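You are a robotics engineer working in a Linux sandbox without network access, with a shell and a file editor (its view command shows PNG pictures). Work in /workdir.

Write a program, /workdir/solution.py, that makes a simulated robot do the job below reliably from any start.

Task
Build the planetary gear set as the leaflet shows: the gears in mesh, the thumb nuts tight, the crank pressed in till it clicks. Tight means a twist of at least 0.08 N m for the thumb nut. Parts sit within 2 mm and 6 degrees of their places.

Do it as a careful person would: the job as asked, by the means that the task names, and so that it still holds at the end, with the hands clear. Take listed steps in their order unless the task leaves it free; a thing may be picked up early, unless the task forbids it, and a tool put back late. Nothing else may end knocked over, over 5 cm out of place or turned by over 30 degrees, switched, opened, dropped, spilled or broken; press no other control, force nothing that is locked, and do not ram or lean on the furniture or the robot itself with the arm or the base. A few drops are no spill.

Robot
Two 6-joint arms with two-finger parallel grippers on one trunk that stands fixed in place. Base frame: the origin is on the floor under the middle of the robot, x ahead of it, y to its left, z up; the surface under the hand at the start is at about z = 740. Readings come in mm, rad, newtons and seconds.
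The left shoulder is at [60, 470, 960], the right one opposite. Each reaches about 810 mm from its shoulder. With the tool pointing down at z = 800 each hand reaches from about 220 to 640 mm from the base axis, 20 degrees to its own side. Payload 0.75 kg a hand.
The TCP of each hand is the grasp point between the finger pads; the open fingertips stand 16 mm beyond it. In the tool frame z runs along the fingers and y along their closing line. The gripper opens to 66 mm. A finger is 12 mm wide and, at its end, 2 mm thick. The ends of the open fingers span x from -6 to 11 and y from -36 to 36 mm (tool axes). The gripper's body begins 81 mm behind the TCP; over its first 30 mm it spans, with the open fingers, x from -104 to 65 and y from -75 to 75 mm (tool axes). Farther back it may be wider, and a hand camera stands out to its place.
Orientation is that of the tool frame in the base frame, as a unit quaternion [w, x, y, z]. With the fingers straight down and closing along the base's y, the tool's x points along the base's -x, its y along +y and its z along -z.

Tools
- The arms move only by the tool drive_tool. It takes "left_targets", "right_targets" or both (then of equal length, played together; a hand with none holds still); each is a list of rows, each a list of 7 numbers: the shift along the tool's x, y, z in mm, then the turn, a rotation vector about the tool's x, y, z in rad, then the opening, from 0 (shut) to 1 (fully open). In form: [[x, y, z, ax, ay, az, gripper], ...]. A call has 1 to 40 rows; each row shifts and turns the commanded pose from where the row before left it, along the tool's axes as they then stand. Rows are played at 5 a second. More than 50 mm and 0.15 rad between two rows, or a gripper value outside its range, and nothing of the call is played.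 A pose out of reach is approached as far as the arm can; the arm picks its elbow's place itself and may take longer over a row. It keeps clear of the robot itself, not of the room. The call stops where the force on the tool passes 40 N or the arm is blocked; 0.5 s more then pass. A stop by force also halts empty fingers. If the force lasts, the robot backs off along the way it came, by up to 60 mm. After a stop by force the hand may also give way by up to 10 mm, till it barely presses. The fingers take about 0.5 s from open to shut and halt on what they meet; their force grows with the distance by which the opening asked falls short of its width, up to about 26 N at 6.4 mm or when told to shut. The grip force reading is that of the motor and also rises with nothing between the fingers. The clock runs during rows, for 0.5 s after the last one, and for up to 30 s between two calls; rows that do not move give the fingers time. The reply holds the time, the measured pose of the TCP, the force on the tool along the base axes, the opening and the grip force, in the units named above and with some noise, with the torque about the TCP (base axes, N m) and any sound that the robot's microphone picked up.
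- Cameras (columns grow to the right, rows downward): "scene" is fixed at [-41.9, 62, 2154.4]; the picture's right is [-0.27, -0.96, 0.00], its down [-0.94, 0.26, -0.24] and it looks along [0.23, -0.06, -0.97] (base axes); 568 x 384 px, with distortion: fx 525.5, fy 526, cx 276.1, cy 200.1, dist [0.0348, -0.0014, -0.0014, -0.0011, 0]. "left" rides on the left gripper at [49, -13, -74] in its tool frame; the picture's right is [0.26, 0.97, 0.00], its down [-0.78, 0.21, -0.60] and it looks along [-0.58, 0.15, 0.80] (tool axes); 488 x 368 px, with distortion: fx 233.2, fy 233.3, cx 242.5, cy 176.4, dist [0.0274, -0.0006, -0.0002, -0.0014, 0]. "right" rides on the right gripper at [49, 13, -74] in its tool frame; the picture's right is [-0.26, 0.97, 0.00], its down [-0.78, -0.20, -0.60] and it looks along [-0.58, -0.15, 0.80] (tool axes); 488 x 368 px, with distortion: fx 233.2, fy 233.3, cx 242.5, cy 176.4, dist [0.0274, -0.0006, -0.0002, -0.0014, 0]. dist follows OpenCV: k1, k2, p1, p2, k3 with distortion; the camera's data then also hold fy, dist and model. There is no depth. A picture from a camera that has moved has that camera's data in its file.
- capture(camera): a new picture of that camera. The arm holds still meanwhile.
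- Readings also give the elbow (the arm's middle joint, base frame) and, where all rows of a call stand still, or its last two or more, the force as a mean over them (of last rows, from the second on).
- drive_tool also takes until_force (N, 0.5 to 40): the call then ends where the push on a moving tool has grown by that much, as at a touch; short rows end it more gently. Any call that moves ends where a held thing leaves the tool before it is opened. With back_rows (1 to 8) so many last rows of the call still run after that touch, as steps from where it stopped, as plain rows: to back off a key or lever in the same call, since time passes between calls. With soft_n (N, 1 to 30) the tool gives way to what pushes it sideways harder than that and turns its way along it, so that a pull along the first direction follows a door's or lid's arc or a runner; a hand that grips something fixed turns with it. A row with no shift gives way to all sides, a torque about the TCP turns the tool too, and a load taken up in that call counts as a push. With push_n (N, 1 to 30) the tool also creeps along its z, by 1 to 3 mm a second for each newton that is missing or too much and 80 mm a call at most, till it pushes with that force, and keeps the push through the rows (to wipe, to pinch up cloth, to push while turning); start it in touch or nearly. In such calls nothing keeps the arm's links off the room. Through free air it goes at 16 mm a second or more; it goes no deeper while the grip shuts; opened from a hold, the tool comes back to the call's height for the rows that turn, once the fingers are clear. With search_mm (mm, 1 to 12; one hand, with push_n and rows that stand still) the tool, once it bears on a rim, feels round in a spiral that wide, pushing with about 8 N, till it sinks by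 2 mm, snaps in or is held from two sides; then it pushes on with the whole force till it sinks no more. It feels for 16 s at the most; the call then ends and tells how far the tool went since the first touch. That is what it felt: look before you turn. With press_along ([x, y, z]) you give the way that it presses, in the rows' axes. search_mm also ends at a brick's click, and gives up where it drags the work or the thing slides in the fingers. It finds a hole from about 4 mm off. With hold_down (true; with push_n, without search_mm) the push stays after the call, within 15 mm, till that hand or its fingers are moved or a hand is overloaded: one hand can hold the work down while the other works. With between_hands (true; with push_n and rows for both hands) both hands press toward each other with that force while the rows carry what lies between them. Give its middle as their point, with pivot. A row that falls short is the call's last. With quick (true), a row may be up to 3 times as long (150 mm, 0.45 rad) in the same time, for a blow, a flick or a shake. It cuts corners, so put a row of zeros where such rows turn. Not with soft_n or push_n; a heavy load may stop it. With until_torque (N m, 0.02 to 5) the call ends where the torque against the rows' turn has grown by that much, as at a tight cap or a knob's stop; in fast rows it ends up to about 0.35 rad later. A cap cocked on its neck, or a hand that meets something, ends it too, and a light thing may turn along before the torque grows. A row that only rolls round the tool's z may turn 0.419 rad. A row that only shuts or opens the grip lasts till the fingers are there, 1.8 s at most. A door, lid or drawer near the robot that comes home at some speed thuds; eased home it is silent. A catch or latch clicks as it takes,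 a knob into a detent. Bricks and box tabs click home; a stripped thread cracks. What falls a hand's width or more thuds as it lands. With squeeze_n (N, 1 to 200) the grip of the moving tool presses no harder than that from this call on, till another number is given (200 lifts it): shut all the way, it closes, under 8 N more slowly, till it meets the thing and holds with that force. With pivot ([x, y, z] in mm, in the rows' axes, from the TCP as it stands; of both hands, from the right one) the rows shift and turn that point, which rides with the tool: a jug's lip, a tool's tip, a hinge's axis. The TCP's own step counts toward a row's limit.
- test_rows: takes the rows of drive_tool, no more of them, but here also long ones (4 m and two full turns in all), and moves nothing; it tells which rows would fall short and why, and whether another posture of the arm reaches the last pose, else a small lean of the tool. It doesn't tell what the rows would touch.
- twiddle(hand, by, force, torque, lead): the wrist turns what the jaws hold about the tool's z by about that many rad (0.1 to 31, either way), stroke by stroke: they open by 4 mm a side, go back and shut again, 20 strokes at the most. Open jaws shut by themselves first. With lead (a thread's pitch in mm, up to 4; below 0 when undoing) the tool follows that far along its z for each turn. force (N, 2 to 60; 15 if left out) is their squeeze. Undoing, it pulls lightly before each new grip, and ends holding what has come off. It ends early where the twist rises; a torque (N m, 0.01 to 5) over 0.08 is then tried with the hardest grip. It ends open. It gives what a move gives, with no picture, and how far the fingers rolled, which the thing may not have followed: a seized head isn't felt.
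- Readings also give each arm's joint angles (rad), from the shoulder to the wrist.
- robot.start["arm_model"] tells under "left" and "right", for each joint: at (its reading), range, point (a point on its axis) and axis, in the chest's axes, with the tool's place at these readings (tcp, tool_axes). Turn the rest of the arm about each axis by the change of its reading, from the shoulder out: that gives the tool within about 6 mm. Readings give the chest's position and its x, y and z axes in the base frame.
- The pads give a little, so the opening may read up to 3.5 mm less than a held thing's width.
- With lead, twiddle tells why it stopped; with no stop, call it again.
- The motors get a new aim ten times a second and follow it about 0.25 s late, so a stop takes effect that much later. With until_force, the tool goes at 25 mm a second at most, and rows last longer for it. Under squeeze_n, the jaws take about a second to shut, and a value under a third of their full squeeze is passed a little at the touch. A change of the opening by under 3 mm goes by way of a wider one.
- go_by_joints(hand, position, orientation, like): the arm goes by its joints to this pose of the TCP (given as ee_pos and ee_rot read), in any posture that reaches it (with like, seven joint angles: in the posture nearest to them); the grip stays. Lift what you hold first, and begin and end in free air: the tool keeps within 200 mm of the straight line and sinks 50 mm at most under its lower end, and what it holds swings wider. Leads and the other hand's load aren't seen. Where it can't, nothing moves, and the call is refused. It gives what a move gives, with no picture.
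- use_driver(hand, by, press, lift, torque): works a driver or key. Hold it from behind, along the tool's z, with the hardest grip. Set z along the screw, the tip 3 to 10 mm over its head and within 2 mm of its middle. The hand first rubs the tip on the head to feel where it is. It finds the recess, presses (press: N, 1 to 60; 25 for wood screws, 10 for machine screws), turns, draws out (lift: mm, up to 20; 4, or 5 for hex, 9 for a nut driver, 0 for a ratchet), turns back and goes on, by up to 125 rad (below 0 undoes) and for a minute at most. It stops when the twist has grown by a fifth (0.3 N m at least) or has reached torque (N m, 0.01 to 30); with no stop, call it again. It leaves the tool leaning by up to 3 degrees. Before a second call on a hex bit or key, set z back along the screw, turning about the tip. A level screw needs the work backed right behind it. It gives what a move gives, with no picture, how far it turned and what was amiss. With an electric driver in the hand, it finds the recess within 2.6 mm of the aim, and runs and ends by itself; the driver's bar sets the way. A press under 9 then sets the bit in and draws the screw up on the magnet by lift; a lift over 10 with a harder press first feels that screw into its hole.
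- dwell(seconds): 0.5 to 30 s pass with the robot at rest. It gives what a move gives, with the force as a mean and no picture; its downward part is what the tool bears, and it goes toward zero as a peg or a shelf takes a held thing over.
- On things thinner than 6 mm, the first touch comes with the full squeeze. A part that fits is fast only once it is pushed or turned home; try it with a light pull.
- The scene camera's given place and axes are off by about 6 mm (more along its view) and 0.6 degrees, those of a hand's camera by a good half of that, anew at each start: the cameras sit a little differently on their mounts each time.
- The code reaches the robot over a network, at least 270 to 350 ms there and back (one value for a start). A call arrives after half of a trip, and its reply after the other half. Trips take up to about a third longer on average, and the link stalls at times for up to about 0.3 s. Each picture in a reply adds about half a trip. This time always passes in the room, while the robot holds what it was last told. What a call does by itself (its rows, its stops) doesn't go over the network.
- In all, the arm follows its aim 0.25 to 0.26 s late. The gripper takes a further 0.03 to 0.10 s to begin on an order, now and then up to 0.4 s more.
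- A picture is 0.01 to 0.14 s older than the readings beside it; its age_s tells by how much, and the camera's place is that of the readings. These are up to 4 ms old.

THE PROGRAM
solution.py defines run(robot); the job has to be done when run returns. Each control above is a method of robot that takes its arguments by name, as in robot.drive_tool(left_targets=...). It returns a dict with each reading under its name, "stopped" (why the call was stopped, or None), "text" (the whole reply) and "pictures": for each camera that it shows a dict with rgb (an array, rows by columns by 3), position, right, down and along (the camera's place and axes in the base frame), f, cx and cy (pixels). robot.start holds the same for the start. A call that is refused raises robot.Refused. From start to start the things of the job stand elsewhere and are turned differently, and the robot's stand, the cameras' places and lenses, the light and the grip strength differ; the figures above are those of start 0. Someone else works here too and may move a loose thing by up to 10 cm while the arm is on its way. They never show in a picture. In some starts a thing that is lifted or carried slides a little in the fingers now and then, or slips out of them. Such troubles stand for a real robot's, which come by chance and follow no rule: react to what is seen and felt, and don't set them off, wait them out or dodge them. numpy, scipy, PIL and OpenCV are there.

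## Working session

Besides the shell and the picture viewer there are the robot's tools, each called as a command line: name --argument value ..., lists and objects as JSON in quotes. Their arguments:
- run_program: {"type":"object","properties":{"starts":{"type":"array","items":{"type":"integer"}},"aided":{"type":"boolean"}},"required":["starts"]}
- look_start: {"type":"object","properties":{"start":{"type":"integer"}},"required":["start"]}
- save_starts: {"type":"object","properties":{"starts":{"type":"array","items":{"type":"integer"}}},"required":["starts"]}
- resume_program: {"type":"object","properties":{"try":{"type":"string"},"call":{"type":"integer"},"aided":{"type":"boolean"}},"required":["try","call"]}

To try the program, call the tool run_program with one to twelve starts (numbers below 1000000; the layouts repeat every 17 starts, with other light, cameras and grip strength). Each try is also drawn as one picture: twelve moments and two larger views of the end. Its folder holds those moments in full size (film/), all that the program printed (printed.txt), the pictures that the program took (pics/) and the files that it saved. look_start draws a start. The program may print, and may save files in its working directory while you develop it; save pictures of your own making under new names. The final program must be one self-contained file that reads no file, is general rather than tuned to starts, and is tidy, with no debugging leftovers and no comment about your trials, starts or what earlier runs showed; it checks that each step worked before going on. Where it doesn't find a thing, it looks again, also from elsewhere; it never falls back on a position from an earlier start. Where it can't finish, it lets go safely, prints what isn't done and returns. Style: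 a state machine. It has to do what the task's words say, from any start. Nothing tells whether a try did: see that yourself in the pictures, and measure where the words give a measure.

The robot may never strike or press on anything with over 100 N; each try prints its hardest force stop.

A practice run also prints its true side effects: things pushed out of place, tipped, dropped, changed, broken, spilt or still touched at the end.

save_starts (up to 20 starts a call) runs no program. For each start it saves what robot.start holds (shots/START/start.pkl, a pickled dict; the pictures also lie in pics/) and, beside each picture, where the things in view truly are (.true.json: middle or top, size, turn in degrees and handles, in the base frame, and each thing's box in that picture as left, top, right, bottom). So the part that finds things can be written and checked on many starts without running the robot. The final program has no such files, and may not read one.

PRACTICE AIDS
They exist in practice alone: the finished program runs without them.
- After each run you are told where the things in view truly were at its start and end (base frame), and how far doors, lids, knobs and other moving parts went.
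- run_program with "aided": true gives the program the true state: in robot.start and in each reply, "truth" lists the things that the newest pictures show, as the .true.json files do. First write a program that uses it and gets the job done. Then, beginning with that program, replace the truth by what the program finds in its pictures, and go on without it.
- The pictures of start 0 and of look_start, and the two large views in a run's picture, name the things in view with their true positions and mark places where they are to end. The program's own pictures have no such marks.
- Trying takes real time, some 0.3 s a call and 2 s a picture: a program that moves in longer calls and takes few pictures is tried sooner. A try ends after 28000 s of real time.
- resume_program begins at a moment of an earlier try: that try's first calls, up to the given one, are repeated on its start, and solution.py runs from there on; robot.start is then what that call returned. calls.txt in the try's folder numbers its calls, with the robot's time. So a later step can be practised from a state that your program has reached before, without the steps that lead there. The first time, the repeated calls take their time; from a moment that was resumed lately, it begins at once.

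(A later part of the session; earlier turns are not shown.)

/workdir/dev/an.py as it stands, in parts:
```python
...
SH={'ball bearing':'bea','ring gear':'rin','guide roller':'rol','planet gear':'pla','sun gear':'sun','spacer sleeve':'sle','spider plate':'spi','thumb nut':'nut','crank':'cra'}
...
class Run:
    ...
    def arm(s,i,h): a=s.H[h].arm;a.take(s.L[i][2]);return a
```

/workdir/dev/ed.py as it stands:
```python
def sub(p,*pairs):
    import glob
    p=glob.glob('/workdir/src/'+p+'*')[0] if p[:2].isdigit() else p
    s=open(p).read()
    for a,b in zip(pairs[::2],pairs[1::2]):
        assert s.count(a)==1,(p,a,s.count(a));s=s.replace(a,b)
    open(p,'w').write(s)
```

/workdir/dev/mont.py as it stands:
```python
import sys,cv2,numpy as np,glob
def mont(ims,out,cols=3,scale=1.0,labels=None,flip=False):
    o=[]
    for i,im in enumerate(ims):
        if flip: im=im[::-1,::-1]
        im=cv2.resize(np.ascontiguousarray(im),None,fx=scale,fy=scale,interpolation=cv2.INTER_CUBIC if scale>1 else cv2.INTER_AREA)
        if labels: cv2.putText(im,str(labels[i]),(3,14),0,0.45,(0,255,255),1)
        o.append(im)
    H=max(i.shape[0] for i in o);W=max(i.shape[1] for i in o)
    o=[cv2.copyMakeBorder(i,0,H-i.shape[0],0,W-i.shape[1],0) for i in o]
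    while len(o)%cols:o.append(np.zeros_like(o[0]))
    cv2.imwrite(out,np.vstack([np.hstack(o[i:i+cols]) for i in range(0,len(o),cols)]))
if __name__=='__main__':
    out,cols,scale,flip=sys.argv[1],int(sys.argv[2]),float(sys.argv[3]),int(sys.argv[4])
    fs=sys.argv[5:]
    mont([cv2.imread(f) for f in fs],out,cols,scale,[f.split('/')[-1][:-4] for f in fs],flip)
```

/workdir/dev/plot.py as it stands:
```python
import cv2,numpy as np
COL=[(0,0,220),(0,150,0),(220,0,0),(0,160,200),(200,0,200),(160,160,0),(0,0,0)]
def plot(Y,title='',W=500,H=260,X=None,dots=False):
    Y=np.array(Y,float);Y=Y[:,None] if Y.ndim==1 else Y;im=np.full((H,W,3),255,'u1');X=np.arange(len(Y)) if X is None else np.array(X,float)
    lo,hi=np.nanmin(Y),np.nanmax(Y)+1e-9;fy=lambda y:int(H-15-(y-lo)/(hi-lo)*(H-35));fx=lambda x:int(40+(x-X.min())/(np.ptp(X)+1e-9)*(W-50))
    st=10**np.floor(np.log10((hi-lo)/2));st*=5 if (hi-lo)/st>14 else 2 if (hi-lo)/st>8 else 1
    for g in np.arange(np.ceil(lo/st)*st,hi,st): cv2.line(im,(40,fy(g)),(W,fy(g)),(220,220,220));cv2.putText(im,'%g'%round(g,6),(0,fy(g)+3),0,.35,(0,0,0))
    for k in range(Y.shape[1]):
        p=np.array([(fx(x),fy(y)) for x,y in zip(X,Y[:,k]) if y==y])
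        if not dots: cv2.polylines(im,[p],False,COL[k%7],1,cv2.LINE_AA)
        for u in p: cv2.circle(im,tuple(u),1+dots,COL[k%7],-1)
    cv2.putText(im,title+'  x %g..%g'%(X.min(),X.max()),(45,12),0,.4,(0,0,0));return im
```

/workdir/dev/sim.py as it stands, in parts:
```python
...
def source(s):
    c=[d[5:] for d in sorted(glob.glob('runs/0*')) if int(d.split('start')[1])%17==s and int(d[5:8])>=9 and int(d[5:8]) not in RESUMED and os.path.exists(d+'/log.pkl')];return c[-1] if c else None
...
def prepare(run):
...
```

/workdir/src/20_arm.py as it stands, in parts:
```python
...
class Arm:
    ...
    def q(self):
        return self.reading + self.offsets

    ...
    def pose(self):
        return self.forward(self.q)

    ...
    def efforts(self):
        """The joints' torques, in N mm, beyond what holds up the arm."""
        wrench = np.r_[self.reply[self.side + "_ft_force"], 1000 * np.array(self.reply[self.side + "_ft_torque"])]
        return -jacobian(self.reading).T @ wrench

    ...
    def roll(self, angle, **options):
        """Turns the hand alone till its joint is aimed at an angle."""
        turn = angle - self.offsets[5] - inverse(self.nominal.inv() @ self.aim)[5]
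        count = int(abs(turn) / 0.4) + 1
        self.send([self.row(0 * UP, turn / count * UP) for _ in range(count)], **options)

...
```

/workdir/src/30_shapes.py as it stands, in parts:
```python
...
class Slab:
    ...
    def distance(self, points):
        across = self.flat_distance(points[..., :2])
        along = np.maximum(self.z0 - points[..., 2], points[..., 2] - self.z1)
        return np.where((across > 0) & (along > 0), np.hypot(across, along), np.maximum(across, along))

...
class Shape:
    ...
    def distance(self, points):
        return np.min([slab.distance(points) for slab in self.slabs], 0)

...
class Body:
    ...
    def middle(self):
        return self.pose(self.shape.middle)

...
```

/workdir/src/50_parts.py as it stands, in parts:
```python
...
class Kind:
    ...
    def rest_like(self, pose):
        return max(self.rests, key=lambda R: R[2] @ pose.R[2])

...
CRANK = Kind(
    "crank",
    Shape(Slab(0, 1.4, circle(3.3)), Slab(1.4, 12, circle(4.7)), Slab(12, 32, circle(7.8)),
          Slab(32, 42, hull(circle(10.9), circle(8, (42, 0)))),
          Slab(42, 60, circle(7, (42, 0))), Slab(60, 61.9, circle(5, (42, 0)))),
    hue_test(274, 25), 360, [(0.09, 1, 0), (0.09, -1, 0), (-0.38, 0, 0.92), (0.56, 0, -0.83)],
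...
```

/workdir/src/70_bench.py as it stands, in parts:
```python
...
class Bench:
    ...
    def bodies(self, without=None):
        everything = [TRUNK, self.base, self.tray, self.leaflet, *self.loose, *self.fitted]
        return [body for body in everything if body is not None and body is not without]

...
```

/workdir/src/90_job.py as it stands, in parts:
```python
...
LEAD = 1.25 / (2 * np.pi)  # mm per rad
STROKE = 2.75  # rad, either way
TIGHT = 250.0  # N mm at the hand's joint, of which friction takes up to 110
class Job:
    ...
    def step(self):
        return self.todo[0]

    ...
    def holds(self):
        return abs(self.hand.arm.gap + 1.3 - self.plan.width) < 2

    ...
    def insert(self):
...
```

```bash
cd /workdir && sed -n 1,330p src/90_job.py
```

```text
# ---------------------------------------------------------------- the job

SURVEY = [(245, 290), (245, 155), (245, 20), (335, 65), (425, 65), (470, 200), (440, 335), (290, 335), (335, 425)]
ROUND_THE_BASE = [(230, 0, 0, 0), (180, 80, 0, 0), (180, 0, 20, 20), (170, 0, 35, 0), (180, 0, 20, -20), (180, -80, 0, 0)]
PATIENCE = 9  # times that a state may be entered for one step
LEAD = 1.25 / (2 * np.pi)  # mm per rad
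STROKE = 2.75  # rad, either way
TIGHT = 250.0  # N mm at the hand's joint, of which friction takes up to 110


class Job:
    """The state machine. Each state returns the next one, or None at the end."""

    def __init__(self, robot):
        self.robot, self.bench = robot, Bench()
        self.hands = [Hand(robot, side, self.bench) for side in SHOULDER]
        self.hands[0].other, self.hands[1].other = self.hands[::-1]
        self.hand = self.hands[0]
        self.calibration = Calibration([hand.eye for hand in self.hands])
        self.todo = list(STEPS)
        self.tries = Counter()
        self.views = []
        self.tabletop = self.base_goal = None
        self.part = self.plan = self.resting_places = self.target = None
        self.felt_home, self.nut_height = False, 0.0

    def run(self):
        state = self.survey
        while state:
            state = self.enter(state)

    def enter(self, state):
        self.tries[state] += 1
        if self.tries[state] > PATIENCE:
            return self.give_up if self.todo else None
        try:
            return state()
        except (Interrupted, self.robot.Refused) as reason:
            print(f"Stopped in {state.__name__}: {str(reason)[:70]}")
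            return self.carry if self.hand.load else self.approach if state == self.grasp else state

    @property
    def step(self):
        return self.todo[0]

    def go_on(self):
        return self.choose if self.base_goal is None else self.make_room

    # ---- getting to know the bench

    def look_over(self, round_number):
        """Pictures of the whole table, from other places in each round."""
        yaw, ahead = 0.9 * math.sin(2 * round_number), 50 * (round_number % 3)
        tools = [(hand, hand.arm.within_reach(Pose([x + ahead, hand.sign * y, 905], tool_axes(hand.sign * yaw))))
                 for hand in self.hands for x, y in SURVEY]
        return [hand.look(tool) for hand, tool in tools if hand.clearance(tool, FULL_GAP) > 10]

    def survey(self):
        for hand in self.hands:
            hand.arm.synchronise()
        self.views = self.look_over(self.tries[self.survey] - 1)
        self.bench.base = find_base(self.views)
        return self.calibrate if self.bench.base else self.survey

    def calibrate(self):
        bench, calibration = self.bench, self.calibration
        stand, seen = calibration.new_stand(bench.base.pose), Counter()
        for hand, viewpoint in product(self.hands[::-1], ROUND_THE_BASE):
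            self.views.append(hand.look(hand.viewpoint(bench.base.middle, *viewpoint)))
            seen[hand] += calibration.add_base(self.views[-1], stand)
            bench.put_base(calibration.stand(stand))
        if min(seen.values()) < 3:
            return self.survey
        views = renewed(self.views)
        bench.leaflet = find_leaflet(views)
        find_parts(views, bench, [ROLLER, PLANET, SPIDER, SUN])
        for part in bench.loose:
            calibration.add_landmark(part, [view for view in views if norm(view.camera.p - part.middle) < 400
                                            and visible_share(view, part, bench.bodies(part)) > 0.85])
        calibration.solve()
        bench.put_base(calibration.stand(stand))
        return self.take_stock

    def take_stock(self):
        bench, views = self.bench, renewed(self.views)
        bench.loose = []
        bench.tray = find_tray(views, bench)
        find_parts(views, bench)
        self.tabletop = find_tabletop(views, bench)
        self.base_goal = bench.base.pose.p
        return self.search_table if any(map(bench.missing, KINDS)) else self.make_room

    def search_table(self):
        bench = self.bench
        views = self.look_over(self.tries[self.search_table])
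        if bench.missing(BEARING):
            bench.tray = find_tray(views, bench) or bench.tray
        for unusual in False, True:
            find_parts(views, bench, unusual=unusual)
        return self.go_on()

    def look_around(self):
        """Looks for the present part, which is not where it was thought to be."""
        hand, views = self.hand, []
        for yaw in 0, 60, -60:
            views.append(hand.look(hand.viewpoint(self.bench.under(self.part.middle, None), 300, yaw)))
            for unusual in (False, True)[:len(views)]:
                find_parts(views, self.bench, unusual=unusual)
            if not self.bench.missing(self.part.kind):
                return self.go_on()
        return self.search_table

    # ---- bringing the base within reach of both arms

    def lane(self, goal, points):
        """How far points lie from what the base sweeps on its way to a goal."""
        way, points = (goal - self.bench.base.pose.p)[:2], (points - self.bench.base.pose.p)[..., :2]
        return norm(points - np.clip(points @ way / (way @ way + 1e-9), 0, 1)[..., None] * way) - BASE.radius

    def in_the_way(self, goal):
        return [part for part in self.bench.loose if self.lane(goal, part.pose(part.shape.skin[::5])).min() < 10]

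    def reaches(self, spot):
        return sorted(norm((spot - hand.arm.shoulder.p)[:2]) for hand in self.hands)

    def awkwardness(self, spot):
        near, far = self.reaches(spot)
        return max(0, near - 548) + max(0, far - 615) / 15 + max(0, far - 640) / 5

    def make_room(self):
        bench, here = self.bench, self.bench.base.pose.p
        near, far = self.reaches(here)
        spots = []
        if near > 556 and self.tries[self.slide_base] < 3 or far > 640 and not self.tries[self.slide_base]:
            fixed = np.vstack([body.pose(body.shape.skin) for body in (TRUNK, bench.tray, bench.leaflet) if body])
            margin = min(15, self.lane(here, fixed).min() - 1)
            spots = [spot + TABLE * UP for spot in GRID[::2, ::2][self.tabletop[::2, ::2] > BASE.radius + 10]
                     if self.awkwardness(spot) < 25 and norm(spot[:2] - here[:2]) < 280 and self.lane(spot, fixed).min() > margin]
        self.base_goal = min(spots, key=lambda s: self.awkwardness(s) + norm(s - here) / 60 + len(self.in_the_way(s)), default=None)
        if self.base_goal is None:
            self.tries.clear()
            return self.choose
        for self.part in self.in_the_way(self.base_goal):
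            return self.plan_clearing
        return self.slide_base

    def slide_base(self):
        bench = self.bench
        way = unit(self.base_goal - bench.base.pose.p)
        post = max(bench.base.pose(np.vstack([STUDS + 55 * UP, PINS + 26 * UP])),
                   key=lambda p: unit((p - bench.base.pose.p)[:2]) @ way[:2])
        end = post + self.base_goal - bench.base.pose.p
        tools = [Pose(post, tool_axes(yaw, lean * DEG)) @ Pose(-PAD) for yaw in TURNS for lean in range(0, 50, 10)]
        options = [(hand.arm.strain(tool) + hand.arm.strain(tool.moved(end - post)) + lean_of(tool), hand, tool)
                   for hand in self.hands for tool in tools]
        for cost, hand, tool in sorted(options, key=lambda option: option[0]):
            if cost < np.inf and bench.clearance(tool, 24) > 3:
                self.drag(hand, tool, end - post)
                break
        stand = self.calibration.new_stand(bench.base.pose)
        for hand, viewpoint in product([hand, hand.other], [(200, 0, 10, 0), (170, 0, 25, 0)]):
            self.calibration.add_base(hand.look(hand.viewpoint(bench.base.middle, *viewpoint)), stand)
            bench.put_base(self.calibration.stand(stand))
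        return self.make_room

    def drag(self, hand, tool, shift):
        """Takes the base by one of its posts and slides it over the table."""
        arm, way = hand.arm, unit(shift)
        hand.travel(tool.moved(30 * UP), 24)
        arm.move(tool, 50)
        try:
            arm.grip(0)
            bend = arm.bend(3.5 * way)
            for _ in range(40):
                left = (tool(PAD) + shift - arm.pose(PAD)) @ way
                if left < 3 or arm.gap < 3:
                    break
                wanted = arm.inverse(tool.moved(shift - max(0, left - 14) * way))
                arm.play([(q + bend, np.sign(wanted - arm.q), 0) for q in np.linspace(arm.q, wanted, 3)[1:]])
                bend += 0.5 * (wanted - arm.q)
        finally:
            self.bench.put_base(self.bench.base.pose.moved((arm.pose(PAD) - tool(PAD)) * [1, 1, 0]))
            arm.grip(24)

    # ---- planning what to take where

    def seats(self, height):
        """The poses that the present step's part may have over its place."""
        step, base = self.step, self.bench.base.pose
        yaws = np.arange(0, 360, 5) * DEG if step.kind is RING else TURNS
        if step.kind is SPIDER:
            yaws = TURNS[::8]
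        elif step.kind in (PLANET, SUN):
            ring = next(heading(base.R.T @ part.pose.R[:, 0]) for part in self.bench.fitted if part.kind is RING)
            site = heading(step.site)
            meshing = site + (48 * (ring - site) + np.pi) / 18 if step.kind is PLANET else -4 * ring
            yaws = meshing + np.arange(0, 6.28, step.kind.period)
        return spun(base @ Pose(step.site + height * UP), yaws)

    def free_spots(self, near):
        """Bare places on the table for the present part, the nearest first."""
        size = self.part.shape.size
        spots = GRID[self.tabletop > size + 15] + TABLE * UP
        if self.base_goal is not None:
            spots = spots[self.lane(self.base_goal, spots) > size + 25]
        things = np.vstack([body.pose(body.shape.skin) for body in self.bench.bodies(self.part)])
        room = cKDTree(things[:, :2]).query(spots[:, :2])[0] - size
        for body in self.bench.bodies(self.part):
            room[body.distance(spots + 2 * UP) < 0] = 0
        cost = norm((spots - near)[:, :2]) + 3 * np.maximum(45 - room, 0) + 1e6 * (room < 15)
        while cost.min(initial=1e6) < 1e6:
            spot = spots[cost.argmin()]
            cost[norm(spots - spot) < 45] = 1e6
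            yield spot

    def planner(self, part):
        return Planner(self.hands, self.bench, part)

    def adopt(self, plan, resting_places=None):
        self.plan, self.hand, self.part.pose, self.resting_places = plan, plan.hand, plan.source, resting_places
        return self.approach

    def choose(self):
        if not self.todo:
            return self.finish
        bench, kind, seats = self.bench, self.step.kind, self.seats(self.step.depth)
        parts = [part for part in bench.loose if part.kind is kind]
        parts = [part for part in parts if norm((part.middle - bench.base.middle)[:2]) < BASE.radius] or parts
        if not parts or bench.missing(kind) and self.tries[self.examine]:
            return self.search_table if self.tries[self.search_table] < 3 else self.give_up
        for self.part in filter(None, map(bench.lying_on, parts)):
            return self.plan_clearing
        plans = [(self.planner(part).transfer(part.pose, seats, kind is NUT), part) for part in parts]
        plan, self.part = min(plans, key=lambda option: option[0].cost if option[0] else np.inf)
        return self.adopt(plan) if plan else self.plan_relay

    def plan_clearing(self):
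        """Finds another place on the table for a part that is in the way."""
        part = self.part
        for spot in self.free_spots(part.middle):
            places = part.kind.places(spot, part.kind.rest_like(part.pose))
            plan = self.planner(part).transfer(part.pose, places)
            if plan:
                return self.adopt(plan, places)
        return self.give_up

    def plan_relay(self):
        """Finds a place on the table from which the part can be taken to its seat."""
        part, seats = self.part, self.seats(self.step.depth)
        planner = self.planner(part)
        hand = min(self.hands, key=lambda h: norm(h.arm.shoulder.p - seats[0].p))
        for spot, rest in product(list(self.free_spots(np.array([320, 90 * hand.sign, 0])))[:8], part.kind.rests[:2]):
            places = part.kind.places(spot, rest)
            if not planner.transfer(part.pose, places):
                continue
            if rest[2, 2] > 0.99 and part.kind.period < 1:
                places *= bool(planner.transfer(places[0], seats, part.kind is NUT))
            else:
                onward = [(planner.transfer(place, seats, part.kind is NUT), place) for place in places]
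                places = [place for _, place in sorted(((plan.cost, place) for plan, place in onward if plan), key=lambda o: o[0])[:5]]
            plan = places and planner.transfer(part.pose, places)
            if plan:
                return self.adopt(plan, places)
        return self.give_up

    def set_aside(self):
        """Finds a place on the table for the part in the hand."""
        hand, kind = self.hand, self.part.kind
        spots = list(self.free_spots(hand.arm.pose.p))
        for rest, spot in product([*kind.rests[:2], hand.arm.pose.R @ hand.hold.R], spots):
            self.resting_places = kind.places(spot, rest)
            if self.best_target(self.resting_places):
                return self.carry
        return self.give_up

    def best_target(self, targets):
        """The one of some poses to which the part, as it is held, is best taken; None if there is none."""
        hand = self.hand
        _, k = self.planner(self.part).best(hand, [target @ hand.hold.inv() for target in targets], self.plan.width, -1.2)
        return None if k is None else targets[k]

    # ---- fetching a part

    def approach(self):
        part, plan, hand = self.part, self.plan, self.hand
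        turns = np.arange(-2, 2) * part.kind.period / 4 if 0 < part.kind.period < 1 else [0]
        for _ in range(3):
            view = hand.look(hand.arm.within_reach((part.pose @ plan.grasp).moved(40 * UP)), plan.opening)
            score, seen = locate(view, self.bench, part.kind, spun(part.pose, turns), 10, part)
            if score < 0.5:
                self.bench.loose.remove(part)
                return self.look_around
            shift, part.pose = norm(seen.middle - part.middle), seen.pose
            if shift < 5:
                break
        return self.grasp

    def holds(self):
        return abs(self.hand.arm.gap + 1.3 - self.plan.width) < 2

    def grasp(self):
        part, hand, arm = self.part, self.hand, self.hand.arm
        tool = part.pose @ self.plan.grasp
        arm.follow(arm.line(arm.pose, tool.moved(25 * UP), 60) + arm.line(tool.moved(25 * UP), tool, 60), gentle=True)
        arm.settle(tool, PAD, 0.55)
        if norm(arm.pose(PAD) - tool(PAD)) > 3.5:
            return self.approach
        hand.hold = arm.pose.inv() @ part.pose
        hand.hold.p[1] -= hand.hold(self.plan.grasp(PAD))[1]
        arm.grip(0)
        if not self.holds():
            arm.grip(self.plan.opening)
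            return self.approach
        hand.load, arm.clicked = part, False
        self.bench.loose.remove(part)
        return self.carry

    def carry(self):
        hand, part = self.hand, self.part
        if hand.arm.gap < 3:
            hand.load, part.pose = None, hand.arm.pose @ hand.hold
            return self.look_around
        self.target = self.best_target(self.resting_places or self.seats(self.step.depth))
        if not self.target:
            return self.set_aside
        rise = next((rise for rise in range(100, 10, -3) if self.bench.room(self.target.moved(rise * UP)(part.shape.skin)) < 8), 12)
        hand.travel(hand.arm.within_reach(self.target.moved((rise + 5) * UP) @ hand.hold.inv()))
        return self.carry if hand.arm.gap < 3 else self.set_down if self.resting_places else self.sight
```

```bash
cd /workdir && sed -n 331,600p src/90_job.py
```

```text
    def see_load(self, view):
        """Finds how the part sits in the fingers."""
        hand, kind = self.hand, self.part.kind
        expected, pinch = view.tool @ hand.hold, hand.hold.inv()(PAD)
        prior = firmness((1, 0.25, 3), (2, 5, 4), np.c_[unit(np.cross(view.tool.R[:, 1], UP)), view.tool.R[:, 1], UP])
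        fits = [Fit(view, Body(kind.shape, expected.moved(slip * UP)), prior, (), (4, 3, 2, 1.5), expected, pinch)
                for slip in (0, -2, -4, 2)]
        if max(fit.quality for fit in fits) < 0.5:
            tipped = [expected.turned(rot(a * DEG * view.tool.R[:, 1]), view.tool(PAD)).moved(slip * UP)
                      for a in (-30, -20, -10, 10, 20, 30) for slip in (0, -3)]
            fits += [Fit(view, Body(kind.shape, pose), prior, (), (6, 4, 3, 2, 1.5), pivot=pinch) for pose in tipped]
        best = max(fits, key=lambda fit: fit.quality - 0.005 * norm(fit.pose.p - expected.p))
        if best.quality > 0.45:
            hand.hold = view.tool.inv() @ best.pose

    def see_base(self, view, load=()):
        """Finds the base and the ring gear's turn on it; tells whether that worked."""
        bench, shape = self.bench, Assembly(self.bench)

        def match(pose):
            return Fit(view, Body(shape, pose), firmness((3, 3, 0.5), (0.15, 0.15, 3)), [*bench.loose, *load], (6, 4, 3, 2, 1.5),
                       anchor=Pose([*pose.p[:2], TABLE], rot_z(heading(pose.R[:, 0]))))

        best = match(bench.base.pose)
        if best.quality < 0.55:
            guesses = search(view, shape, spun(bench.base.pose, np.arange(-24, 25, 4) * DEG), 110, load)
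            best = max([best, *map(match, guesses)], key=lambda fit: fit.support)
        if best.quality < 0.42:
            return False
        bench.put_base(best.pose)
        for ring in bench.fitted:
            if ring.kind is RING and self.step.kind in (RING, ROLLER, PLANET, SUN):
                fits = [Fit(view, Body(ring.shape, pose), firmness((1, 1, 0.5), (0.2, 0.2, 3)), [*bench.bodies(ring), *load], (3, 2, 1.5))
                        for pose in spun(ring.pose, np.arange(-2, 2) * RING.period / 4)]
                ring.pose = max(fits, key=lambda fit: fit.support).pose
        return True

    def look_for_base(self):
        hand = self.hand
        for yaw in 0, 70, -70:
            view = hand.look(hand.viewpoint(self.bench.base.middle, 290, yaw), 0 if hand.load else FULL_GAP)
            if self.see_base(view, [Body(hand.load.shape, view.tool @ hand.hold)] if hand.load else ()):
                return self.carry if hand.load else self.inspect
        return self.give_up

    def set_down(self):
        hand, arm = self.hand, self.hand.arm
        self.see_load(hand.look())
        if not self.best_target([self.target]):
            return self.carry
        tool = self.target @ hand.hold.inv()
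        arm.move(tool.moved(3 * UP), 50)
        arm.move(arm.pose.moved((tool.p[2] - 1 - arm.pose.p[2]) * UP), 15, learn=False)
        self.part.pose = self.target.moved((arm.pose.p - tool.p) * [1, 1, 0])
        arm.grip(self.plan.width + 5)
        hand.load = None
        self.bench.loose.append(self.part)
        return self.go_on()

    # ---- putting a part in

    def tool_at(self, height):
        return self.target.moved((self.bench.base.pose(self.step.site)[2] + height - self.target.p[2]) * UP) @ self.hand.hold.inv()

    def height(self):
        return self.bench.base.pose.inv()(self.hand.arm.pose(self.hand.hold.p))[2]

    def sight(self):
        """Looks at the held part and its place in one picture."""
        hand = self.hand
        view = hand.look()
        self.see_load(view)
        held = view.tool @ hand.hold
        if not self.see_base(view, [Body(self.part.shape, held)]) and not self.tries[self.look_for_base]:
            return self.look_for_base
        self.target = min(self.seats(self.step.depth), key=lambda seat: norm(difference(seat, held)[3:]))
        if self.step.kind is NUT:
            self.target = self.target @ Pose(R=rot_z(STROKE + hand.arm.inverse(self.target @ hand.hold.inv())[5]))
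        elif self.step.kind not in (PLANET, SUN, SPIDER):
            self.target = self.target @ Pose(R=rot_z(heading(self.target.R.T @ held.R[:, 0])))
        if not self.best_target([self.target]):
            return self.carry if self.tries[self.sight] % 3 else self.set_aside
        return self.insert

    def lower(self, offset):
        """Lowers the part in short steps, rocking it where it catches, till it is down or stuck."""
        arm, step, point = self.hand.arm, self.step, self.hand.hold.p
        twist = 0.25 * step.kind.period if step.kind in (PLANET, SUN) else 1.2 * DEG
        catches, smooth = 0, step.kind in (BEARING, SLEEVE)
        while self.height() > step.depth + 1.0 and catches < 2:
            before = self.height()
            guided = smooth and before < step.entry - 4
            height = step.depth - 1 if guided else max(before - 5, step.depth - 1.5)
            miss = (self.tool_at(height)(point) + offset - arm.pose(point)) * [1, 1, 0]
            arm.move(arm.pose.moved((height - before) * UP + miss * (norm(miss) > 0.9)), 35 if guided else 15, learn=False)
            if self.height() > max(height + 2.2, step.depth + 1.5):
                arm.rock(self.tool_at(self.height()).moved(offset), point, 1.1 + 0.8 * catches, twist * (1 + catches))
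                smooth = False
            catches = catches + 1 if self.height() > before - 1.5 else 0

    def insert(self):
        step, hand, arm = self.step, self.hand, self.hand.arm
        for offset in np.zeros(3), *polar(1.2, np.array([0, 3, 1, 4, 2, 5]) * 60 * DEG):
            over, mouth = (self.tool_at(z).moved(offset) for z in (max(self.height() - 3, step.entry + 5), step.entry + 2))
            arm.follow(arm.line(arm.pose, over, 40) + arm.line(over, mouth, 60), gentle=True)
            arm.settle(mouth, hand.hold.p)
            self.lower(offset)
            self.felt_home = self.height() < step.depth + 2
            if self.felt_home or self.height() < step.entry - 3:
                return self.start_nut if step.kind is NUT else self.release
        return self.carry if self.tries[self.insert] % 2 else self.set_aside

    def hand_over(self):
        """From here on the part counts as belonging to the assembly."""
        self.hand.load, self.part.pose = None, self.target.moved((self.step.seat - self.step.depth) * UP)
        self.bench.fitted.append(self.part)

    def release(self):
        self.hand.arm.grip(self.plan.width + 4)
        self.hand_over()
        return self.press if self.step.kind is CRANK else self.inspect

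    def start_nut(self):
        self.hand_over()
        self.nut_height = self.step.depth
        return self.screw

    def screw(self):
        """Runs the nut down stroke by stroke till it is tight. Bearing down keeps the base from turning along."""
        arm, tight = self.hand.arm, False
        for _ in range(12):
            if arm.opening > 0:
                arm.roll(-STROKE)
                if not arm.aim_known:
                    arm.synchronise()
                if not self.see_base(self.hand.look()):
                    break
                arm.settle(self.tool_on_nut(), PAD * UP, 0.9)
            arm.grip(0, weight=1.6)
            if not self.holds():
                break
            tight = self.stroke()
            if tight or not self.holds():
                break
            arm.grip(self.plan.width + 8)
        arm.grip(self.plan.width + 8)
        self.felt_home = tight
        return self.inspect

    def tool_on_nut(self):
        middle = self.bench.base.pose(self.step.site + (max(self.nut_height, self.step.seat) + 7.5) * UP)
        tool = Pose(middle, DOWN) @ Pose(-PAD * UP)
        return tool @ Pose(R=rot_z(-STROKE - self.hand.arm.inverse(tool)[5]))

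    def stroke(self):
        """Turns the nut as far as the hand goes, in small steps when it is nearly down; tells whether it is tight."""
        arm = self.hand.arm
        start = arm.q[5]
        free = min(STROKE, start + (self.nut_height - self.step.seat - 0.6) / LEAD)
        try:
            if free > start:
                with suppress(Interrupted):
                    arm.roll(free, until_torque=0.15)
            while self.holds() and arm.q[5] < STROKE + 0.2:
                twist = arm.efforts[5]
                if twist < 0.7 * TIGHT and arm.q[5] > STROKE - 0.2:
                    break
                arm.roll(arm.q[5] + (0.22 if twist < 0.7 * TIGHT else 0.05))
                if min(twist / 0.7, arm.efforts[5]) > TIGHT:
                    return True
            return False
        finally:
            self.nut_height -= LEAD * (arm.q[5] - start)

    def return_to_nut(self):
        tool = self.tool_on_nut()
        self.hand.travel(tool.moved(25 * UP), self.plan.width + 12)
        self.hand.arm.move(tool, 50)
        return self.screw

    def press(self):
        """Presses on the crank's hub with the shut fingers till it clicks."""
        top = self.part.pose(42 * UP)
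        self.hand = hand = min(self.hands, key=lambda h: norm(h.arm.shoulder.p - top))
        arm = hand.arm
        tool = Pose(top, tool_axes(heading(top - arm.shoulder.p))) @ Pose(-FINGERTIP)
        hand.travel(tool.moved(40 * UP), 0)
        arm.move(tool.moved(13 * UP))
        arm.settle(tool.moved(13 * UP), FINGERTIP, 0.8)
        arm.move(tool, 20, learn=False)
        for force in range(4, 32, 4):
            arm.play([(arm.q + arm.bend(-force * UP), STILL, 0)])
            self.felt_home = arm.clicked or hand.other.arm.clicked
            if self.felt_home and force > 15:
                break
        arm.grip(0)
        return self.inspect

    # ---- checking

    def match_on_site(self, view, rise, spread):
        """The likeness of the present part about `rise` above its seat, and its pose there."""
        part, kind = self.part, self.part.kind
        turns = np.arange(-2, 3) * 8 * DEG if kind is CRANK else [0]
        others = self.bench.bodies(part)
        fits = [Fit(view, Body(kind.guide, pose), firmness((0.8, 0.8, spread), (1, 1, 5)), others, (4, 3, 2, 1.5))
                for pose in spun(part.pose.moved(rise * UP), turns)]
        best = max(fits, key=lambda fit: fit.quality)
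        return likeness(view, kind, best, others), best.pose

    def inspect(self):
        hand = self.hand
        above = hand.arm.pose.moved(max(30, TABLE + 110 - hand.arm.pose.p[2]) * UP)
        view = hand.look(hand.arm.within_reach(above), hand.arm.opening)
        if not self.see_base(view) and not self.tries[self.look_for_base]:
            return self.look_for_base
        felt_right = self.felt_home and (self.step.kind is not NUT or self.nut_height < self.step.seat + 1)
        return self.tick_off if felt_right and self.match_on_site(view, 0, 0.7)[0] > 0.55 else self.examine

    def examine(self):
        """Looks from the side how high the part sits, and sees to it if it is not home."""
        step, part, bench = self.step, self.part, self.bench
        score, pose = 0, None
        for rank, hand in product((0, 2), (self.hand, self.hand.other)):
            for tool in hand.vantages(part)[rank:rank + 1] if score < 0.55 else ():
                view = hand.look(tool)
                self.see_base(view)
                matches = [self.match_on_site(view, rise, 2) for rise in np.arange(0, step.entry - step.seat + 3, 3)]
                score, pose = max([(score, pose), *matches], key=lambda match: match[0])
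        if score < 0.4:
            bench.fitted.remove(part)
            return self.look_around
        rise = pose.p[2] - part.pose.p[2]
        if rise < 2 and (self.felt_home or step.kind not in (NUT, CRANK)):
            return self.tick_off
        if step.kind is NUT:
            self.nut_height = step.seat + rise
            return self.return_to_nut
        if step.kind is CRANK and rise < 8:
            return self.press
        bench.fitted.remove(part)
        bench.loose.append(Part(part.kind, pose))
        return self.choose

    def tick_off(self):
        self.todo.pop(0)
        self.tries.clear()
        return self.choose

    def give_up(self):
        for name, count in Counter(step.kind.name for step in self.todo).items():
            print(f"Not fitted: {count} x {name}")
        if self.todo:
            self.todo, self.base_goal = [], None
            self.tries.clear()
        return self.set_aside if self.hand.load else self.finish

    def finish(self):
        for hand in sorted(self.hands, key=lambda h: h.parked):
            hand.park()


def run(robot):
    Job(robot).run()
```

```bash
cd /workdir && cat dev/sim.py dev/ed.py dev/build.sh dev/harness.py dev/rec.py dev/brief.py
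```

```text
"Dry run of the job with a kinematic robot, stored survey pictures and perfect later perception. args: layouts"
import sys; sys.path.insert(0,'dev')
import lib
from an import *
class Sim:
    class Refused(Exception): pass
    def __init__(s,start): s.start=start;s.t=0;s.pics=0
    def reply(s,h,T,rolling=False):
        q=inverse(Pose(T.p-SHOULDER[h],T.R));a=s.arms[h];q=q-a.lead(q+a.offsets,a.way);T=Pose(SHOULDER[h])@forward(q);j=q*SIGNS[h]
        tq=-.3*T.R[:,2]*(s.state=='screw' and s.job.nut_height<60 and a.opening==0 and rolling)
        return {h+'_joint angles':[j[0],j[1],0,*j[2:]],h+'_ee_pos':T.p,h+'_ee_rot':to_quaternion(T.R),h+'_finger_gap':s.gap(h),'stopped':None,'text':'snap'*(s.state=='press'),'time':s.t,h+'_ft_force':[0,0,0],h+'_ft_torque':tq}
    def gap(s,h):
        a=s.arms[h];j=s.job
        return max(a.opening,7 if s.state=='slide_base' else j.plan.width-1 if j.plan and (j.hand.load or s.state in('grasp','screw')) else 0)
    def drive_tool(s,**k):
        h='left' if 'left_targets' in k else 'right';rows=np.array(k[h+'_targets']);s.t+=.8+.2*len(rows)
        assert norm(rows[:,:3]).max()<=50 and (norm(rows[:,3:6])<=np.where(norm(rows[:,[0,1,3,4]])==0,.419,.15)).all()
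        return s.reply(h,s.arms[h].aim,rows[-1,5]>.002)
    def go_by_joints(s,hand,position,orientation): s.t+=1.5;return s.reply(hand,Pose(position,from_quaternion(orientation)))
def source(s):
    c=[d[5:] for d in sorted(glob.glob('runs/0*')) if int(d.split('start')[1])%17==s and int(d[5:8])>=9 and int(d[5:8]) not in RESUMED and os.path.exists(d+'/log.pkl')];return c[-1] if c else None
RESUMED=(12,13,14,15,16)
def prepare(run):
    f=f'/tmp/stock{run}.pkl';L,H,b,V=restore(run);r=Sim(L[0][2]);j=Job(r);r.arms={h.side:h.arm for h in j.hands};r.job=j
    E={h.side:h.eye for h in j.hands};V=[E[v.picture['cam']].view(dict(v.picture,eye=E[v.picture['cam']])) for v in V[:32]];b=j.bench
    if not os.path.exists(f):
        n=12 if run<'010' else len(states(L)[0]['pics'])
        j.views=V[:n];rest=V[n:];b.base=find_base(j.views);look=Hand.look;Hand.look=lambda s,*a:renewed([rest.pop(0)])[0];j.calibrate();j.take_stock();Hand.look=look
        pickle.dump((b.base.pose,b.tray and b.tray.pose,b.leaflet,[(p.kind.name,p.pose) for p in b.loose],j.tabletop,j.calibration.errors),open(f,'wb'))
    base,tray,b.leaflet,loose,j.tabletop,err=pickle.load(open(f,'rb'));b.tray=tray and Body(TRAY,tray);b.base=Body(BASE,base);b.loose=[Part(K[n],p) for n,p in loose];setcal(j.hands,err)
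    return j,r,renewed(V)
def fake(j,r,V):
    def look(e): r.pics+=1;return e.view(dict(V[0].picture,eye=e,reading=e.arm.reading,gap=e.arm.gap))
    Eye.look=look;lib.locate=lambda view,bench,kind,poses,span,without=None:(1,Part(kind,without.pose));Job.see_load=Job.see_base=lambda *a:True;Calibration.add_base=lambda *a:True
    Job.match_on_site=lambda s,*a:(1,s.part.pose);lib.find_parts=lambda *a,**k:0;lib.find_tray=lambda *a:None
def play(j,r,st,until=0):
    out=[];t0=time.time();b0=j.bench.base.pose.p.copy();cpu=Counter()
    try:
      while st and (len(j.todo)>until or not until):
        n=r.state=st.__name__;t1=time.time();st=j.enter(st);cpu[n]+=time.time()-t1
        if n=='grasp': out.append('%s:%s%d'%(SH[j.part.kind.name][:2],j.hand.side[0],lean_of(j.hand.arm.pose)/DEG+.5)+('' if j.plan.cost<4 else '(%.0f)'%j.plan.cost)+('>' if j.resting_places else ''))
        elif n=='slide_base': out.append('slide%s'%(j.bench.base.pose.p-b0)[:2].round())
        elif n=='screw':
            c=min(j.bench.room((j.tool_on_nut()@Pose(R=rot_z(a)))(GRIPPER_POINTS),None,40) for a in TURNS)
            if c<30: out.append('sweep%.0f'%c)
        elif n in('set_aside','give_up','search_table','examine'): out.append(n.upper())
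    except Exception: import traceback;print(traceback.format_exc()[-600:])
    return ' '.join(map(str,[n,len(j.bench.fitted),'t',round(r.t),'cpu',round(time.time()-t0),[(k,round(v)) for k,v in cpu.most_common(2)],*out]))
if __name__=='__main__':
  J=[(s,*prepare(s if '_' in s else source(int(s)))) for s in sys.argv[1:] if '_' in s or source(int(s))]
  for s,j,r,V in J: fake(j,r,V);print(s,{SH[k.name]:j.bench.missing(k) for k in KINDS if j.bench.missing(k)} or '',play(j,r,j.make_room),flush=True)
def sub(p,*pairs):
    import glob
    p=glob.glob('/workdir/src/'+p+'*')[0] if p[:2].isdigit() else p
    s=open(p).read()
    for a,b in zip(pairs[::2],pairs[1::2]):
        assert s.count(a)==1,(p,a,s.count(a));s=s.replace(a,b)
    open(p,'w').write(s)
#!/bin/bash
# dev build; optional arg: file with a tweak() override
cd /workdir && cat src/*.py dev/rec.py dev/harness.py $1 > solution.py && python solution.py && wc -l solution.py


def _plain(x):
    if isinstance(x,Pose): return ('pose',x.p.copy(),x.R.copy())
    if isinstance(x,Part): return ('part',x.kind.name,_plain(x.pose))
    if isinstance(x,Fit): return ('fit',_plain(x.pose),x.quality,x.support)
    if isinstance(x,Hand): return x.side
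    if isinstance(x,Kind): return x.name
    if isinstance(x,(list,tuple)): return [_plain(y) for y in x]
    if isinstance(x,(int,float,str,bool,np.generic,type(None))) or isinstance(x,np.ndarray) and x.size<200: return x
_ev=[]
def _spy(f,name):
    def g(*a,**k):
        o=f(*a,**k);_ev.append((name,_plain(o)));return o
    return g
_Fit=Fit.__init__
def _fit(s,view,body,*a,**k):
    _Fit(s,view,body,*a,**k)
    if isinstance(body.shape,Assembly): _ev.append(('base',_plain(s)))
    elif len(a)==5 or 'pivot' in k: _ev.append(('load',_plain(s)))
Fit.__init__=_fit;locate=_spy(locate,'locate');Arm.rock=_spy(Arm.rock,'rock')
for _n in 'lower','stroke','match_on_site','height': setattr(Job,_n,_spy(getattr(Job,_n),_n))
class DevJob(Job):
    def enter(s,state):
        t0=time.process_time();s.robot.note('enter',state=state.__name__);del _ev[:];step=_plain(s.todo[:1])
        if max(h.arm.reply.get('time',0) for h in s.hands)>LIMIT[0] or time.time()-s.t0>LIMIT[1]: print('TIME UP');return
        try: return Job.enter(s,state)
        finally:
            b=s.bench;d={k:_plain(v) for k,v in vars(s).items() if k not in('views','todo','resting_places')}
            s.robot.note('state',state=state.__name__,cpu=time.process_time()-t0,job=d,step=step,relay=bool(s.resting_places),loose=_plain(b.loose),fitted=_plain(b.fitted),ev=_ev[-200:],
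                base=b.base and _plain(b.base.pose),tray=b.tray and _plain(b.tray.pose),leaflet=b.leaflet and (_plain(b.leaflet.pose),b.leaflet.shape.slabs[0].loops[0]),errors=s.calibration.errors.copy(),hold=s.hand and _plain(s.hand.hold),
                tabletop=s.tabletop if state.__name__=='take_stock' else None)
LIMIT=[2400,6000]
def run(robot):
    r=Rec(robot);prepare(r)
    try:
        j=DevJob(r);j.t0=time.time();tweak(j,robot);j.run();after(j)
    except Exception as e: r.note("crash",text=traceback.format_exc());print("CRASH",repr(e)[:80])
    finally: r.save()
def tweak(j,robot): pass
def prepare(r): pass
def after(j): pass


import pickle, time, traceback
class Rec:
    def __init__(s, robot):
        s._r = robot; s.start = robot.start; s.Refused = robot.Refused; s.log = [('start', {}, robot.start)]
    def __getattr__(s, name):
        def f(**k):
            t0 = time.time(); o = getattr(s._r, name)(**k); o['wall'] = (t0, time.time()); s.log.append((name, k, o)); return o
        return f
    def note(s, tag, **k): s.log.append(('note', dict(tag=tag, **k), {}))
    def save(s): pickle.dump(s.log, open('log.pkl', 'wb'))
"one line per run; run:a-b lists states a..b with events"
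import sys; sys.path.insert(0,'dev')
from an import *
def evs(s):
    o=[];E=s['ev'];g=lambda n:[e[1] for e in E if e[0]==n]
    if g('locate') and s['name']=='approach': o.append('loc'+','.join('%.2f'%x[0] for x in g('locate')))
    if g('load') and s['name'] in('sight','set_down'): o.append('load%.2f'%max(x[2] for x in g('load')))
    if g('base'): o.append('b'+','.join('%.2f'%x[2] for x in g('base')[:9]))
    if g('match_on_site'): x=max(g('match_on_site'),key=lambda m:m[0]);o.append('site%.2f@%.1f'%(x[0],x[1][1][2]-s['base'][1][2]-s['step'][0][4]))
    if g('lower'): o.append('peck%d rock%d h%.1f'%(len(g('lower')),len(g('rock')),g('height')[-1]-s['step'][0][3]))
    if g('stroke'): o.append('str'+''.join(str(int(x)) for x in g('stroke'))+' t'+''.join(str(int(x)) for x in g('tighten'))+' nut%.1f'%s['job']['nut_height'])
    return ' '.join(o)
USUAL='survey calibrate take_stock make_room choose approach grasp carry sight insert release inspect tick_off start_nut plan_relay plan_clearing'.split()
if __name__=='__main__':
 for a in sys.argv[1:]:
    run=a.split(':')[0];L,P=load(run);S=states(L);o=[]
    if ':' in a:
        i,k=map(int,a.split(':')[1].split('-'))
        for n,s in list(enumerate(S))[i:k+1]: o.append('\n'*(s['name']=='choose')+'%d:%s(%s%.0fs%s)'%(n,s['name'],(SH[s['job']['part'][1]]+' '+s['job']['hand'][0]+' ' if s['name']=='choose' and s['job']['part'] else ''),s['t1']-s['t0'],' '+evs(s) if evs(s) else ''))
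        print(run,*o);continue
    for n,s in enumerate(S):
        j=s['job'];nm=s['name'];g=lambda k:[e[1] for e in s['ev'] if e[0]==k]
        if nm=='insert' and g('lower'):
            d=g('height')[-1]-s['step'][0][3];p,w=len(g('lower'))-1,len(g('rock'));o.append(SH[j['part'][1]][:2]+('P%d'%p)*(p>0)+('w%d'%w)*(w>0)+('%+.0f'%d)*int(abs(d)>2)+('#%d'%n)*(p>0 or w>1))
        elif nm=='approach' and S[n-1]['name']=='grasp' or nm=='carry' and S[n-1]['name']!='grasp': o.append('RE'+nm+'#%d'%n)
        elif nm=='screw': o.append('N%d%s'%(len(g('stroke')),'' if j['felt_home'] else '!#%d'%n))
        elif nm=='set_down': o.append(SH[j['part'][1]][:2]+'>')
        elif nm not in USUAL: o.append(nm[:10].upper()+'#%d'%n)
    print(run,*o,'t%.0f'%S[-1]['t1'],L[-1][1].get('text','')[-200:])
```

```bash
cd /workdir && cat dev/lib.py dev/an.py | head -150; ls runs | tr '\n' ' '
```

```text
import os,glob,pickle,sys,time
_d=os.path.dirname(os.path.abspath(__file__))
for _f in sorted(glob.glob(_d+'/../src/*.py')): exec(compile(open(_f).read(),_f,'exec'))
from mont import mont
np.set_printoptions(precision=2,suppress=True,linewidth=200)
def load(run):
    L=pickle.load(open(glob.glob(f'/workdir/runs/{run}/log.pkl')[0],'rb'));out=[];last=L[0][2];note={}
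    for i,(n,k,o) in enumerate(L):
        if 'left_ee_pos' in o: last=o
        if n=='note': note=k
        if n=='capture':
            p=o['pictures'][k['camera']];p['cam']=k['camera'];p['rd']=last;p['truth']=o.get('truth');p['note']=note;p['i']=i;out.append(p)
    return L,out
def bgr(p,flip=True,gam=1.):
    im=p['rgb'][...,::-1]
    if gam!=1: im=(255*(im/255.)**gam).astype('u1')
    return np.ascontiguousarray(im[::-1,::-1] if flip else im)
def show(v,bodies,others=(),size=300,crop=True,gam=.7,label=None,zoom=1.25):
    b=bodies[0];im=bgr(v.picture,False,gam)
    if crop:
        c=v.project(b.middle);hw=max(12,np.abs(v.project(b.pose(b.shape.skin))-c).max()*zoom);k=size/2/hw;W=H=size
    else: k=size/im.shape[1];c=np.array(im.shape[1::-1])/2;W,H=size,int(im.shape[0]*k)
    f=-1 if v.tool is not None or im.shape[1]==488 else 1
    M=np.array([[f*k,0,W/2-f*k*c[0]],[0,f*k,H/2-f*k*c[1]]]);im=cv2.warpAffine(im,M,(W,H),flags=cv2.INTER_CUBIC)
    for b in bodies:
        rows,px,ac=v.outline(b,[x for x in [*bodies,*others] if x is not b])
        for u,r in zip(px,rows): cv2.circle(im,tuple(np.round(M@[*u,1]).astype(int)),1 if crop else 0,(0,255,0) if r[9]>0 else (255,0,255) if r[9]<0 else (255,255,0),-1)
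    if label: cv2.putText(im,label,(2,12),0,.4,(0,0,0),3);cv2.putText(im,label,(2,12),0,.4,(0,255,255),1)
    return im
from plot import plot
class Fake:
    def capture(s,camera): return {'pictures':{camera:s.p}}
def restore(run):
    "uncalibrated hands, and views of the run's pictures"
    L,P=load(run);r=Fake();r.start=L[0][2];bench=Bench();H={h:Hand(r,h,bench) for h in SHOULDER};H['left'].other,H['right'].other=H['right'],H['left']
    V=[]
    for p in P:
        if p['cam']!='scene': h=H[p['cam']];h.arm.take(p['rd']);r.p=p;V.append(h.eye.look())
    return L,H,bench,V
def truths(L,upto=None):
    T={}
    for n,k,o in L[:upto]:
        for t in o.get('truth') or (): T[t['name'],tuple(np.round(np.array(t['centre'])/8).astype(int))]=t
    return list(T.values())
def setcal(hands,err):
    for h,own in zip(hands,err.reshape(2,-1)*Calibration.SPREAD):
        eye=h.eye;eye.arm.offsets,eye.mount=own[:6],eye.stated.turned(rot(own[9:12]),eye.stated.p).moved(own[6:9]);eye.arm.shoulder=eye.arm.nominal@Pose(own[12:15],rot([*own[15:],0]))
"summary of a run's log: python dev/an.py 010_start0 [from_state_index]"
import sys; sys.path.insert(0,'dev')
from lib import *
def P_(x): return Pose(x[1],x[2])
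def states(L):
    out=[];cur=None;t=0
    for i,(n,k,o) in enumerate(L):
        if n=='note' and k['tag']=='enter': cur=dict(name=k['state'],i0=i,t0=t,calls=[],pics=[])
        elif n=='note' and k['tag']=='state': cur.update(k,i1=i,t1=t);out.append(cur)
        elif cur is not None and n!='note':
            t=o.get('time',t);(cur['pics'] if n=='capture' else cur['calls']).append(i)
    return out
def callno(L,i): return sum(n not in('note','start') for n,k,o in L[:i+1])
SH={'ball bearing':'bea','ring gear':'rin','guide roller':'rol','planet gear':'pla','sun gear':'sun','spacer sleeve':'sle','spider plate':'spi','thumb nut':'nut','crank':'cra'}
if __name__=='__main__':
  for run in sys.argv[1:]:
    L,P=load(run);S=states(L);print('==',run)
    line=''
    for n,s in enumerate(S):
        j=s['job'];nm=s['name'];h=j['hand'];last=L[s['calls'][-1]][2] if s['calls'] else {}
        x=''
        if nm in('choose','plan_clearing','slide_base','survey'):
            print(line);line='#%d t%d c%d '%(n,s['t0'],callno(L,s['i0']))+(SH[j['part'][1]]+' ' if j['part'] and nm!='slide_base' else '')
        if nm=='approach': x='%s %.2f'%(h[0],j['seen'][0])
        if nm=='grasp': x='g%.1f'%last[h+'_finger_gap']
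        if nm=='sight':
            e,lo,fi=j['load_fits'];d=difference(P_(lo[1]),P_(e));x='q%.2f/%.2f d%s %s b%.2f'%(lo[2],fi[2],d[:3].round(1),(d[3:]/DEG).round(1),j['base_fit'][2])
        if nm in('insert','screw'): x='p%d w%d h%.1f'%(j.get('pecks',0),j['wiggles'],j.get('reached',0))
        if s['t1']-s['t0']>.3 or x: line+='%s(%.0f%s) '%(nm[:5],s['t1']-s['t0'],' '+x if x else '')
        elif nm not in('choose','make_room'): line+=nm+' '
    print(line)
K={k.name:k for k in KINDS}
class Run:
    def __init__(s,run):
        s.L,s.H,s.bench,V=restore(run);s.S=states(s.L);s.V={v.picture['i']:v for v in V};s.name=run
    def at(s,n):
        "sets the bench as after state n; returns state and its views"
        st=s.S[n];b=s.bench;setcal(list(s.H.values()),st['errors'])
        b.base=Body(BASE,P_(st['base']));b.tray=st['tray'] and Body(TRAY,P_(st['tray']))
        b.leaflet=st['leaflet'] and Body(Shape(Slab(-25,2,st['leaflet'][1],tone=None)),P_(st['leaflet'][0]))
        b.loose=[Part(K[p[1]],P_(p[2])) for p in st['loose']];b.fitted=[Part(K[p[1]],P_(p[2])) for p in st['fitted']]
        return st,renewed([s.V[i] for i in st['pics'] if i in s.V])
    def find(s,name,kind=None): return [n for n,st in enumerate(s.S) if st['name']==name and (kind is None or st['job']['part'] and SH[st['job']['part'][1]] in kind)]
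    def arm(s,i,h): a=s.H[h].arm;a.take(s.L[i][2]);return a
002_start0 003_start0 004_start0 005_start11 005_start15 005_start3 005_start6 006_start1 006_start16 006_start19 006_start2 006_start3 006_start6 007_start1 007_start11 007_start15 007_start3 007_start6 008_start1 008_start15 008_start2 008_start3 008_start4 008_start6 009_start0 009_start1 009_start10 009_start12 009_start13 009_start16 009_start2 009_start4 009_start5 009_start7 009_start8 009_start9 010_start0 010_start10 010_start2 010_start5 010_start7 010_start9 011_start17 011_start19 011_start20 011_start22 011_start23 011_start24 011_start26 011_start27 012_start19 013_start19 014_start19 015_start19 016_start19 
```

```bash
cd /workdir && cat > /tmp/e.py <<'E'
import sys; sys.path.insert(0,'dev')
from ed import sub
sub('90','''TIGHT = 250.0  # N mm at the hand's joint, of which friction takes up to 110''','''SNUG, FIRM, TIGHT = 175.0, 235.0, 330.0  # N mm at the hand's joint, of which friction takes up to 110''',
'''self.step.seat - 0.6) / LEAD)''','''self.step.seat - 0.25) / LEAD)''',
'''            while self.holds() and arm.q[5] < STROKE + 0.2:
                twist = arm.efforts[5]
                if twist < 0.7 * TIGHT and arm.q[5] > STROKE - 0.2:
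                    break
                arm.roll(arm.q[5] + (0.22 if twist < 0.7 * TIGHT else 0.05))
                if min(twist / 0.7, arm.efforts[5]) > TIGHT:
                    return True
''','''            twists = [0.0, arm.efforts[5]]
            while self.holds() and arm.q[5] < STROKE + (0.25 if twists[-1] > SNUG else -0.2):
                arm.roll(arm.q[5] + (0.06 if twists[-1] > SNUG else 0.22))
                twists.append(arm.efforts[5])
                if twists[-2] > SNUG and twists[-1] > TIGHT or min(twists[-8:]) > FIRM:
                    return True
''')
sub('dev/sim.py','tq=-.3*','tq=-.35*')
E
python /tmp/e.py; export OMP_NUM_THREADS=1; cat > /tmp/c.py <<'E'
import sys; sys.path.insert(0,'dev')
from sim import *
for s in range(17):
    if not source(s): continue
    j,r,V=prepare(source(s));b=j.bench
    c=[p for p in b.loose if p.kind is CRANK]
    if not c: print(s,'none');continue
    c=c[0];k=[i for i,R in enumerate(CRANK.rests) if R is CRANK.rest_like(c.pose)]
    near=sorted((round(o.distance(c.pose(c.shape.skin)).min()),getattr(o,'kind',None) and SH[o.kind.name] or ('tray' if o is b.tray else 'base' if o is b.base else 'leaf' if o is b.leaflet else 'trunk')) for o in b.bodies(c))[:3]
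    print(s,'rest',k,'mid',c.middle.round(),'z',c.pose.R[:,2].round(2),'x',c.pose.R[:,0].round(2),near)
E
python /tmp/c.py; for s in 3 6 11 14 15; do ls shots/$s 2>/dev/null | head -3; done
```

```text
0 rest [0] mid [606. 346. 749.] z [ 0.44  0.9  -0.  ] x [ 0.89 -0.44 -0.07] [(46, 'tray'), (60, 'nut'), (65, 'leaf')]
1 rest [0] mid [621. 258. 749.] z [-0.83  0.55  0.  ] x [ 0.55  0.83 -0.08] [(4, 'rol'), (24, 'leaf'), (24, 'tray')]
2 rest [0] mid [465. 272. 749.] z [-0.92  0.37 -0.1 ] x [0.37 0.93 0.08] [(0, 'tray'), (9, 'pla'), (18, 'bea')]
3 rest [1] mid [434. 272. 752.] z [ 0.96 -0.28 -0.05] x [ 0.27  0.95 -0.13] [(1, 'tray'), (23, 'sun'), (66, 'rol')]
4 rest [0] mid [571. 127. 750.] z [-0.49  0.87 -0.  ] x [ 0.87  0.49 -0.08] [(1, 'tray'), (56, 'base'), (68, 'pla')]
5 rest [1] mid [542. 288. 751.] z [-0.79 -0.49  0.37] x [ 0.45 -0.87 -0.2 ] [(1, 'tray'), (37, 'sle'), (62, 'leaf')]
6 rest [1] mid [623. 303. 749.] z [ 0.27  0.96 -0.01] x [-0.96  0.26 -0.05] [(12, 'leaf'), (14, 'tray'), (129, 'bea')]
7 rest [1] mid [259. 224. 750.] z [-0.9  -0.44  0.01] x [ 0.44 -0.89 -0.12] [(64, 'nut'), (67, 'trunk'), (73, 'tray')]
8 rest [1] mid [605.  34. 747.] z [0.46 0.89 0.  ] x [-0.88  0.46 -0.07] [(1, 'leaf'), (72, 'base'), (109, 'nut')]
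9 rest [1] mid [358. 281. 749.] z [-0.54 -0.84  0.  ] x [ 0.84 -0.54 -0.09] [(3, 'tray'), (18, 'bea'), (25, 'nut')]
10 rest [1] mid [614. 274. 749.] z [ 0.93 -0.36  0.01] x [ 0.36  0.93 -0.08] [(49, 'leaf'), (70, 'tray'), (97, 'sle')]
12 rest [1] mid [403. 224. 757.] z [0.68 0.73 0.07] x [-0.66  0.66 -0.37] [(-3, 'tray'), (5, 'bea'), (20, 'bea')]
13 rest [1] mid [404. 220. 749.] z [-0.7  -0.72 -0.  ] x [ 0.72 -0.7  -0.07] [(3, 'tray'), (19, 'bea'), (24, 'bea')]
16 rest [2] mid [471. 103. 762.] z [-0.21  0.3  -0.93] x [-0.34  0.87  0.36] [(23, 'nut'), (44, 'base'), (62, 'rol')]
pics
start.pkl
pics
start.pkl
pics
start.pkl
pics
start.pkl
pics
start.pkl
```

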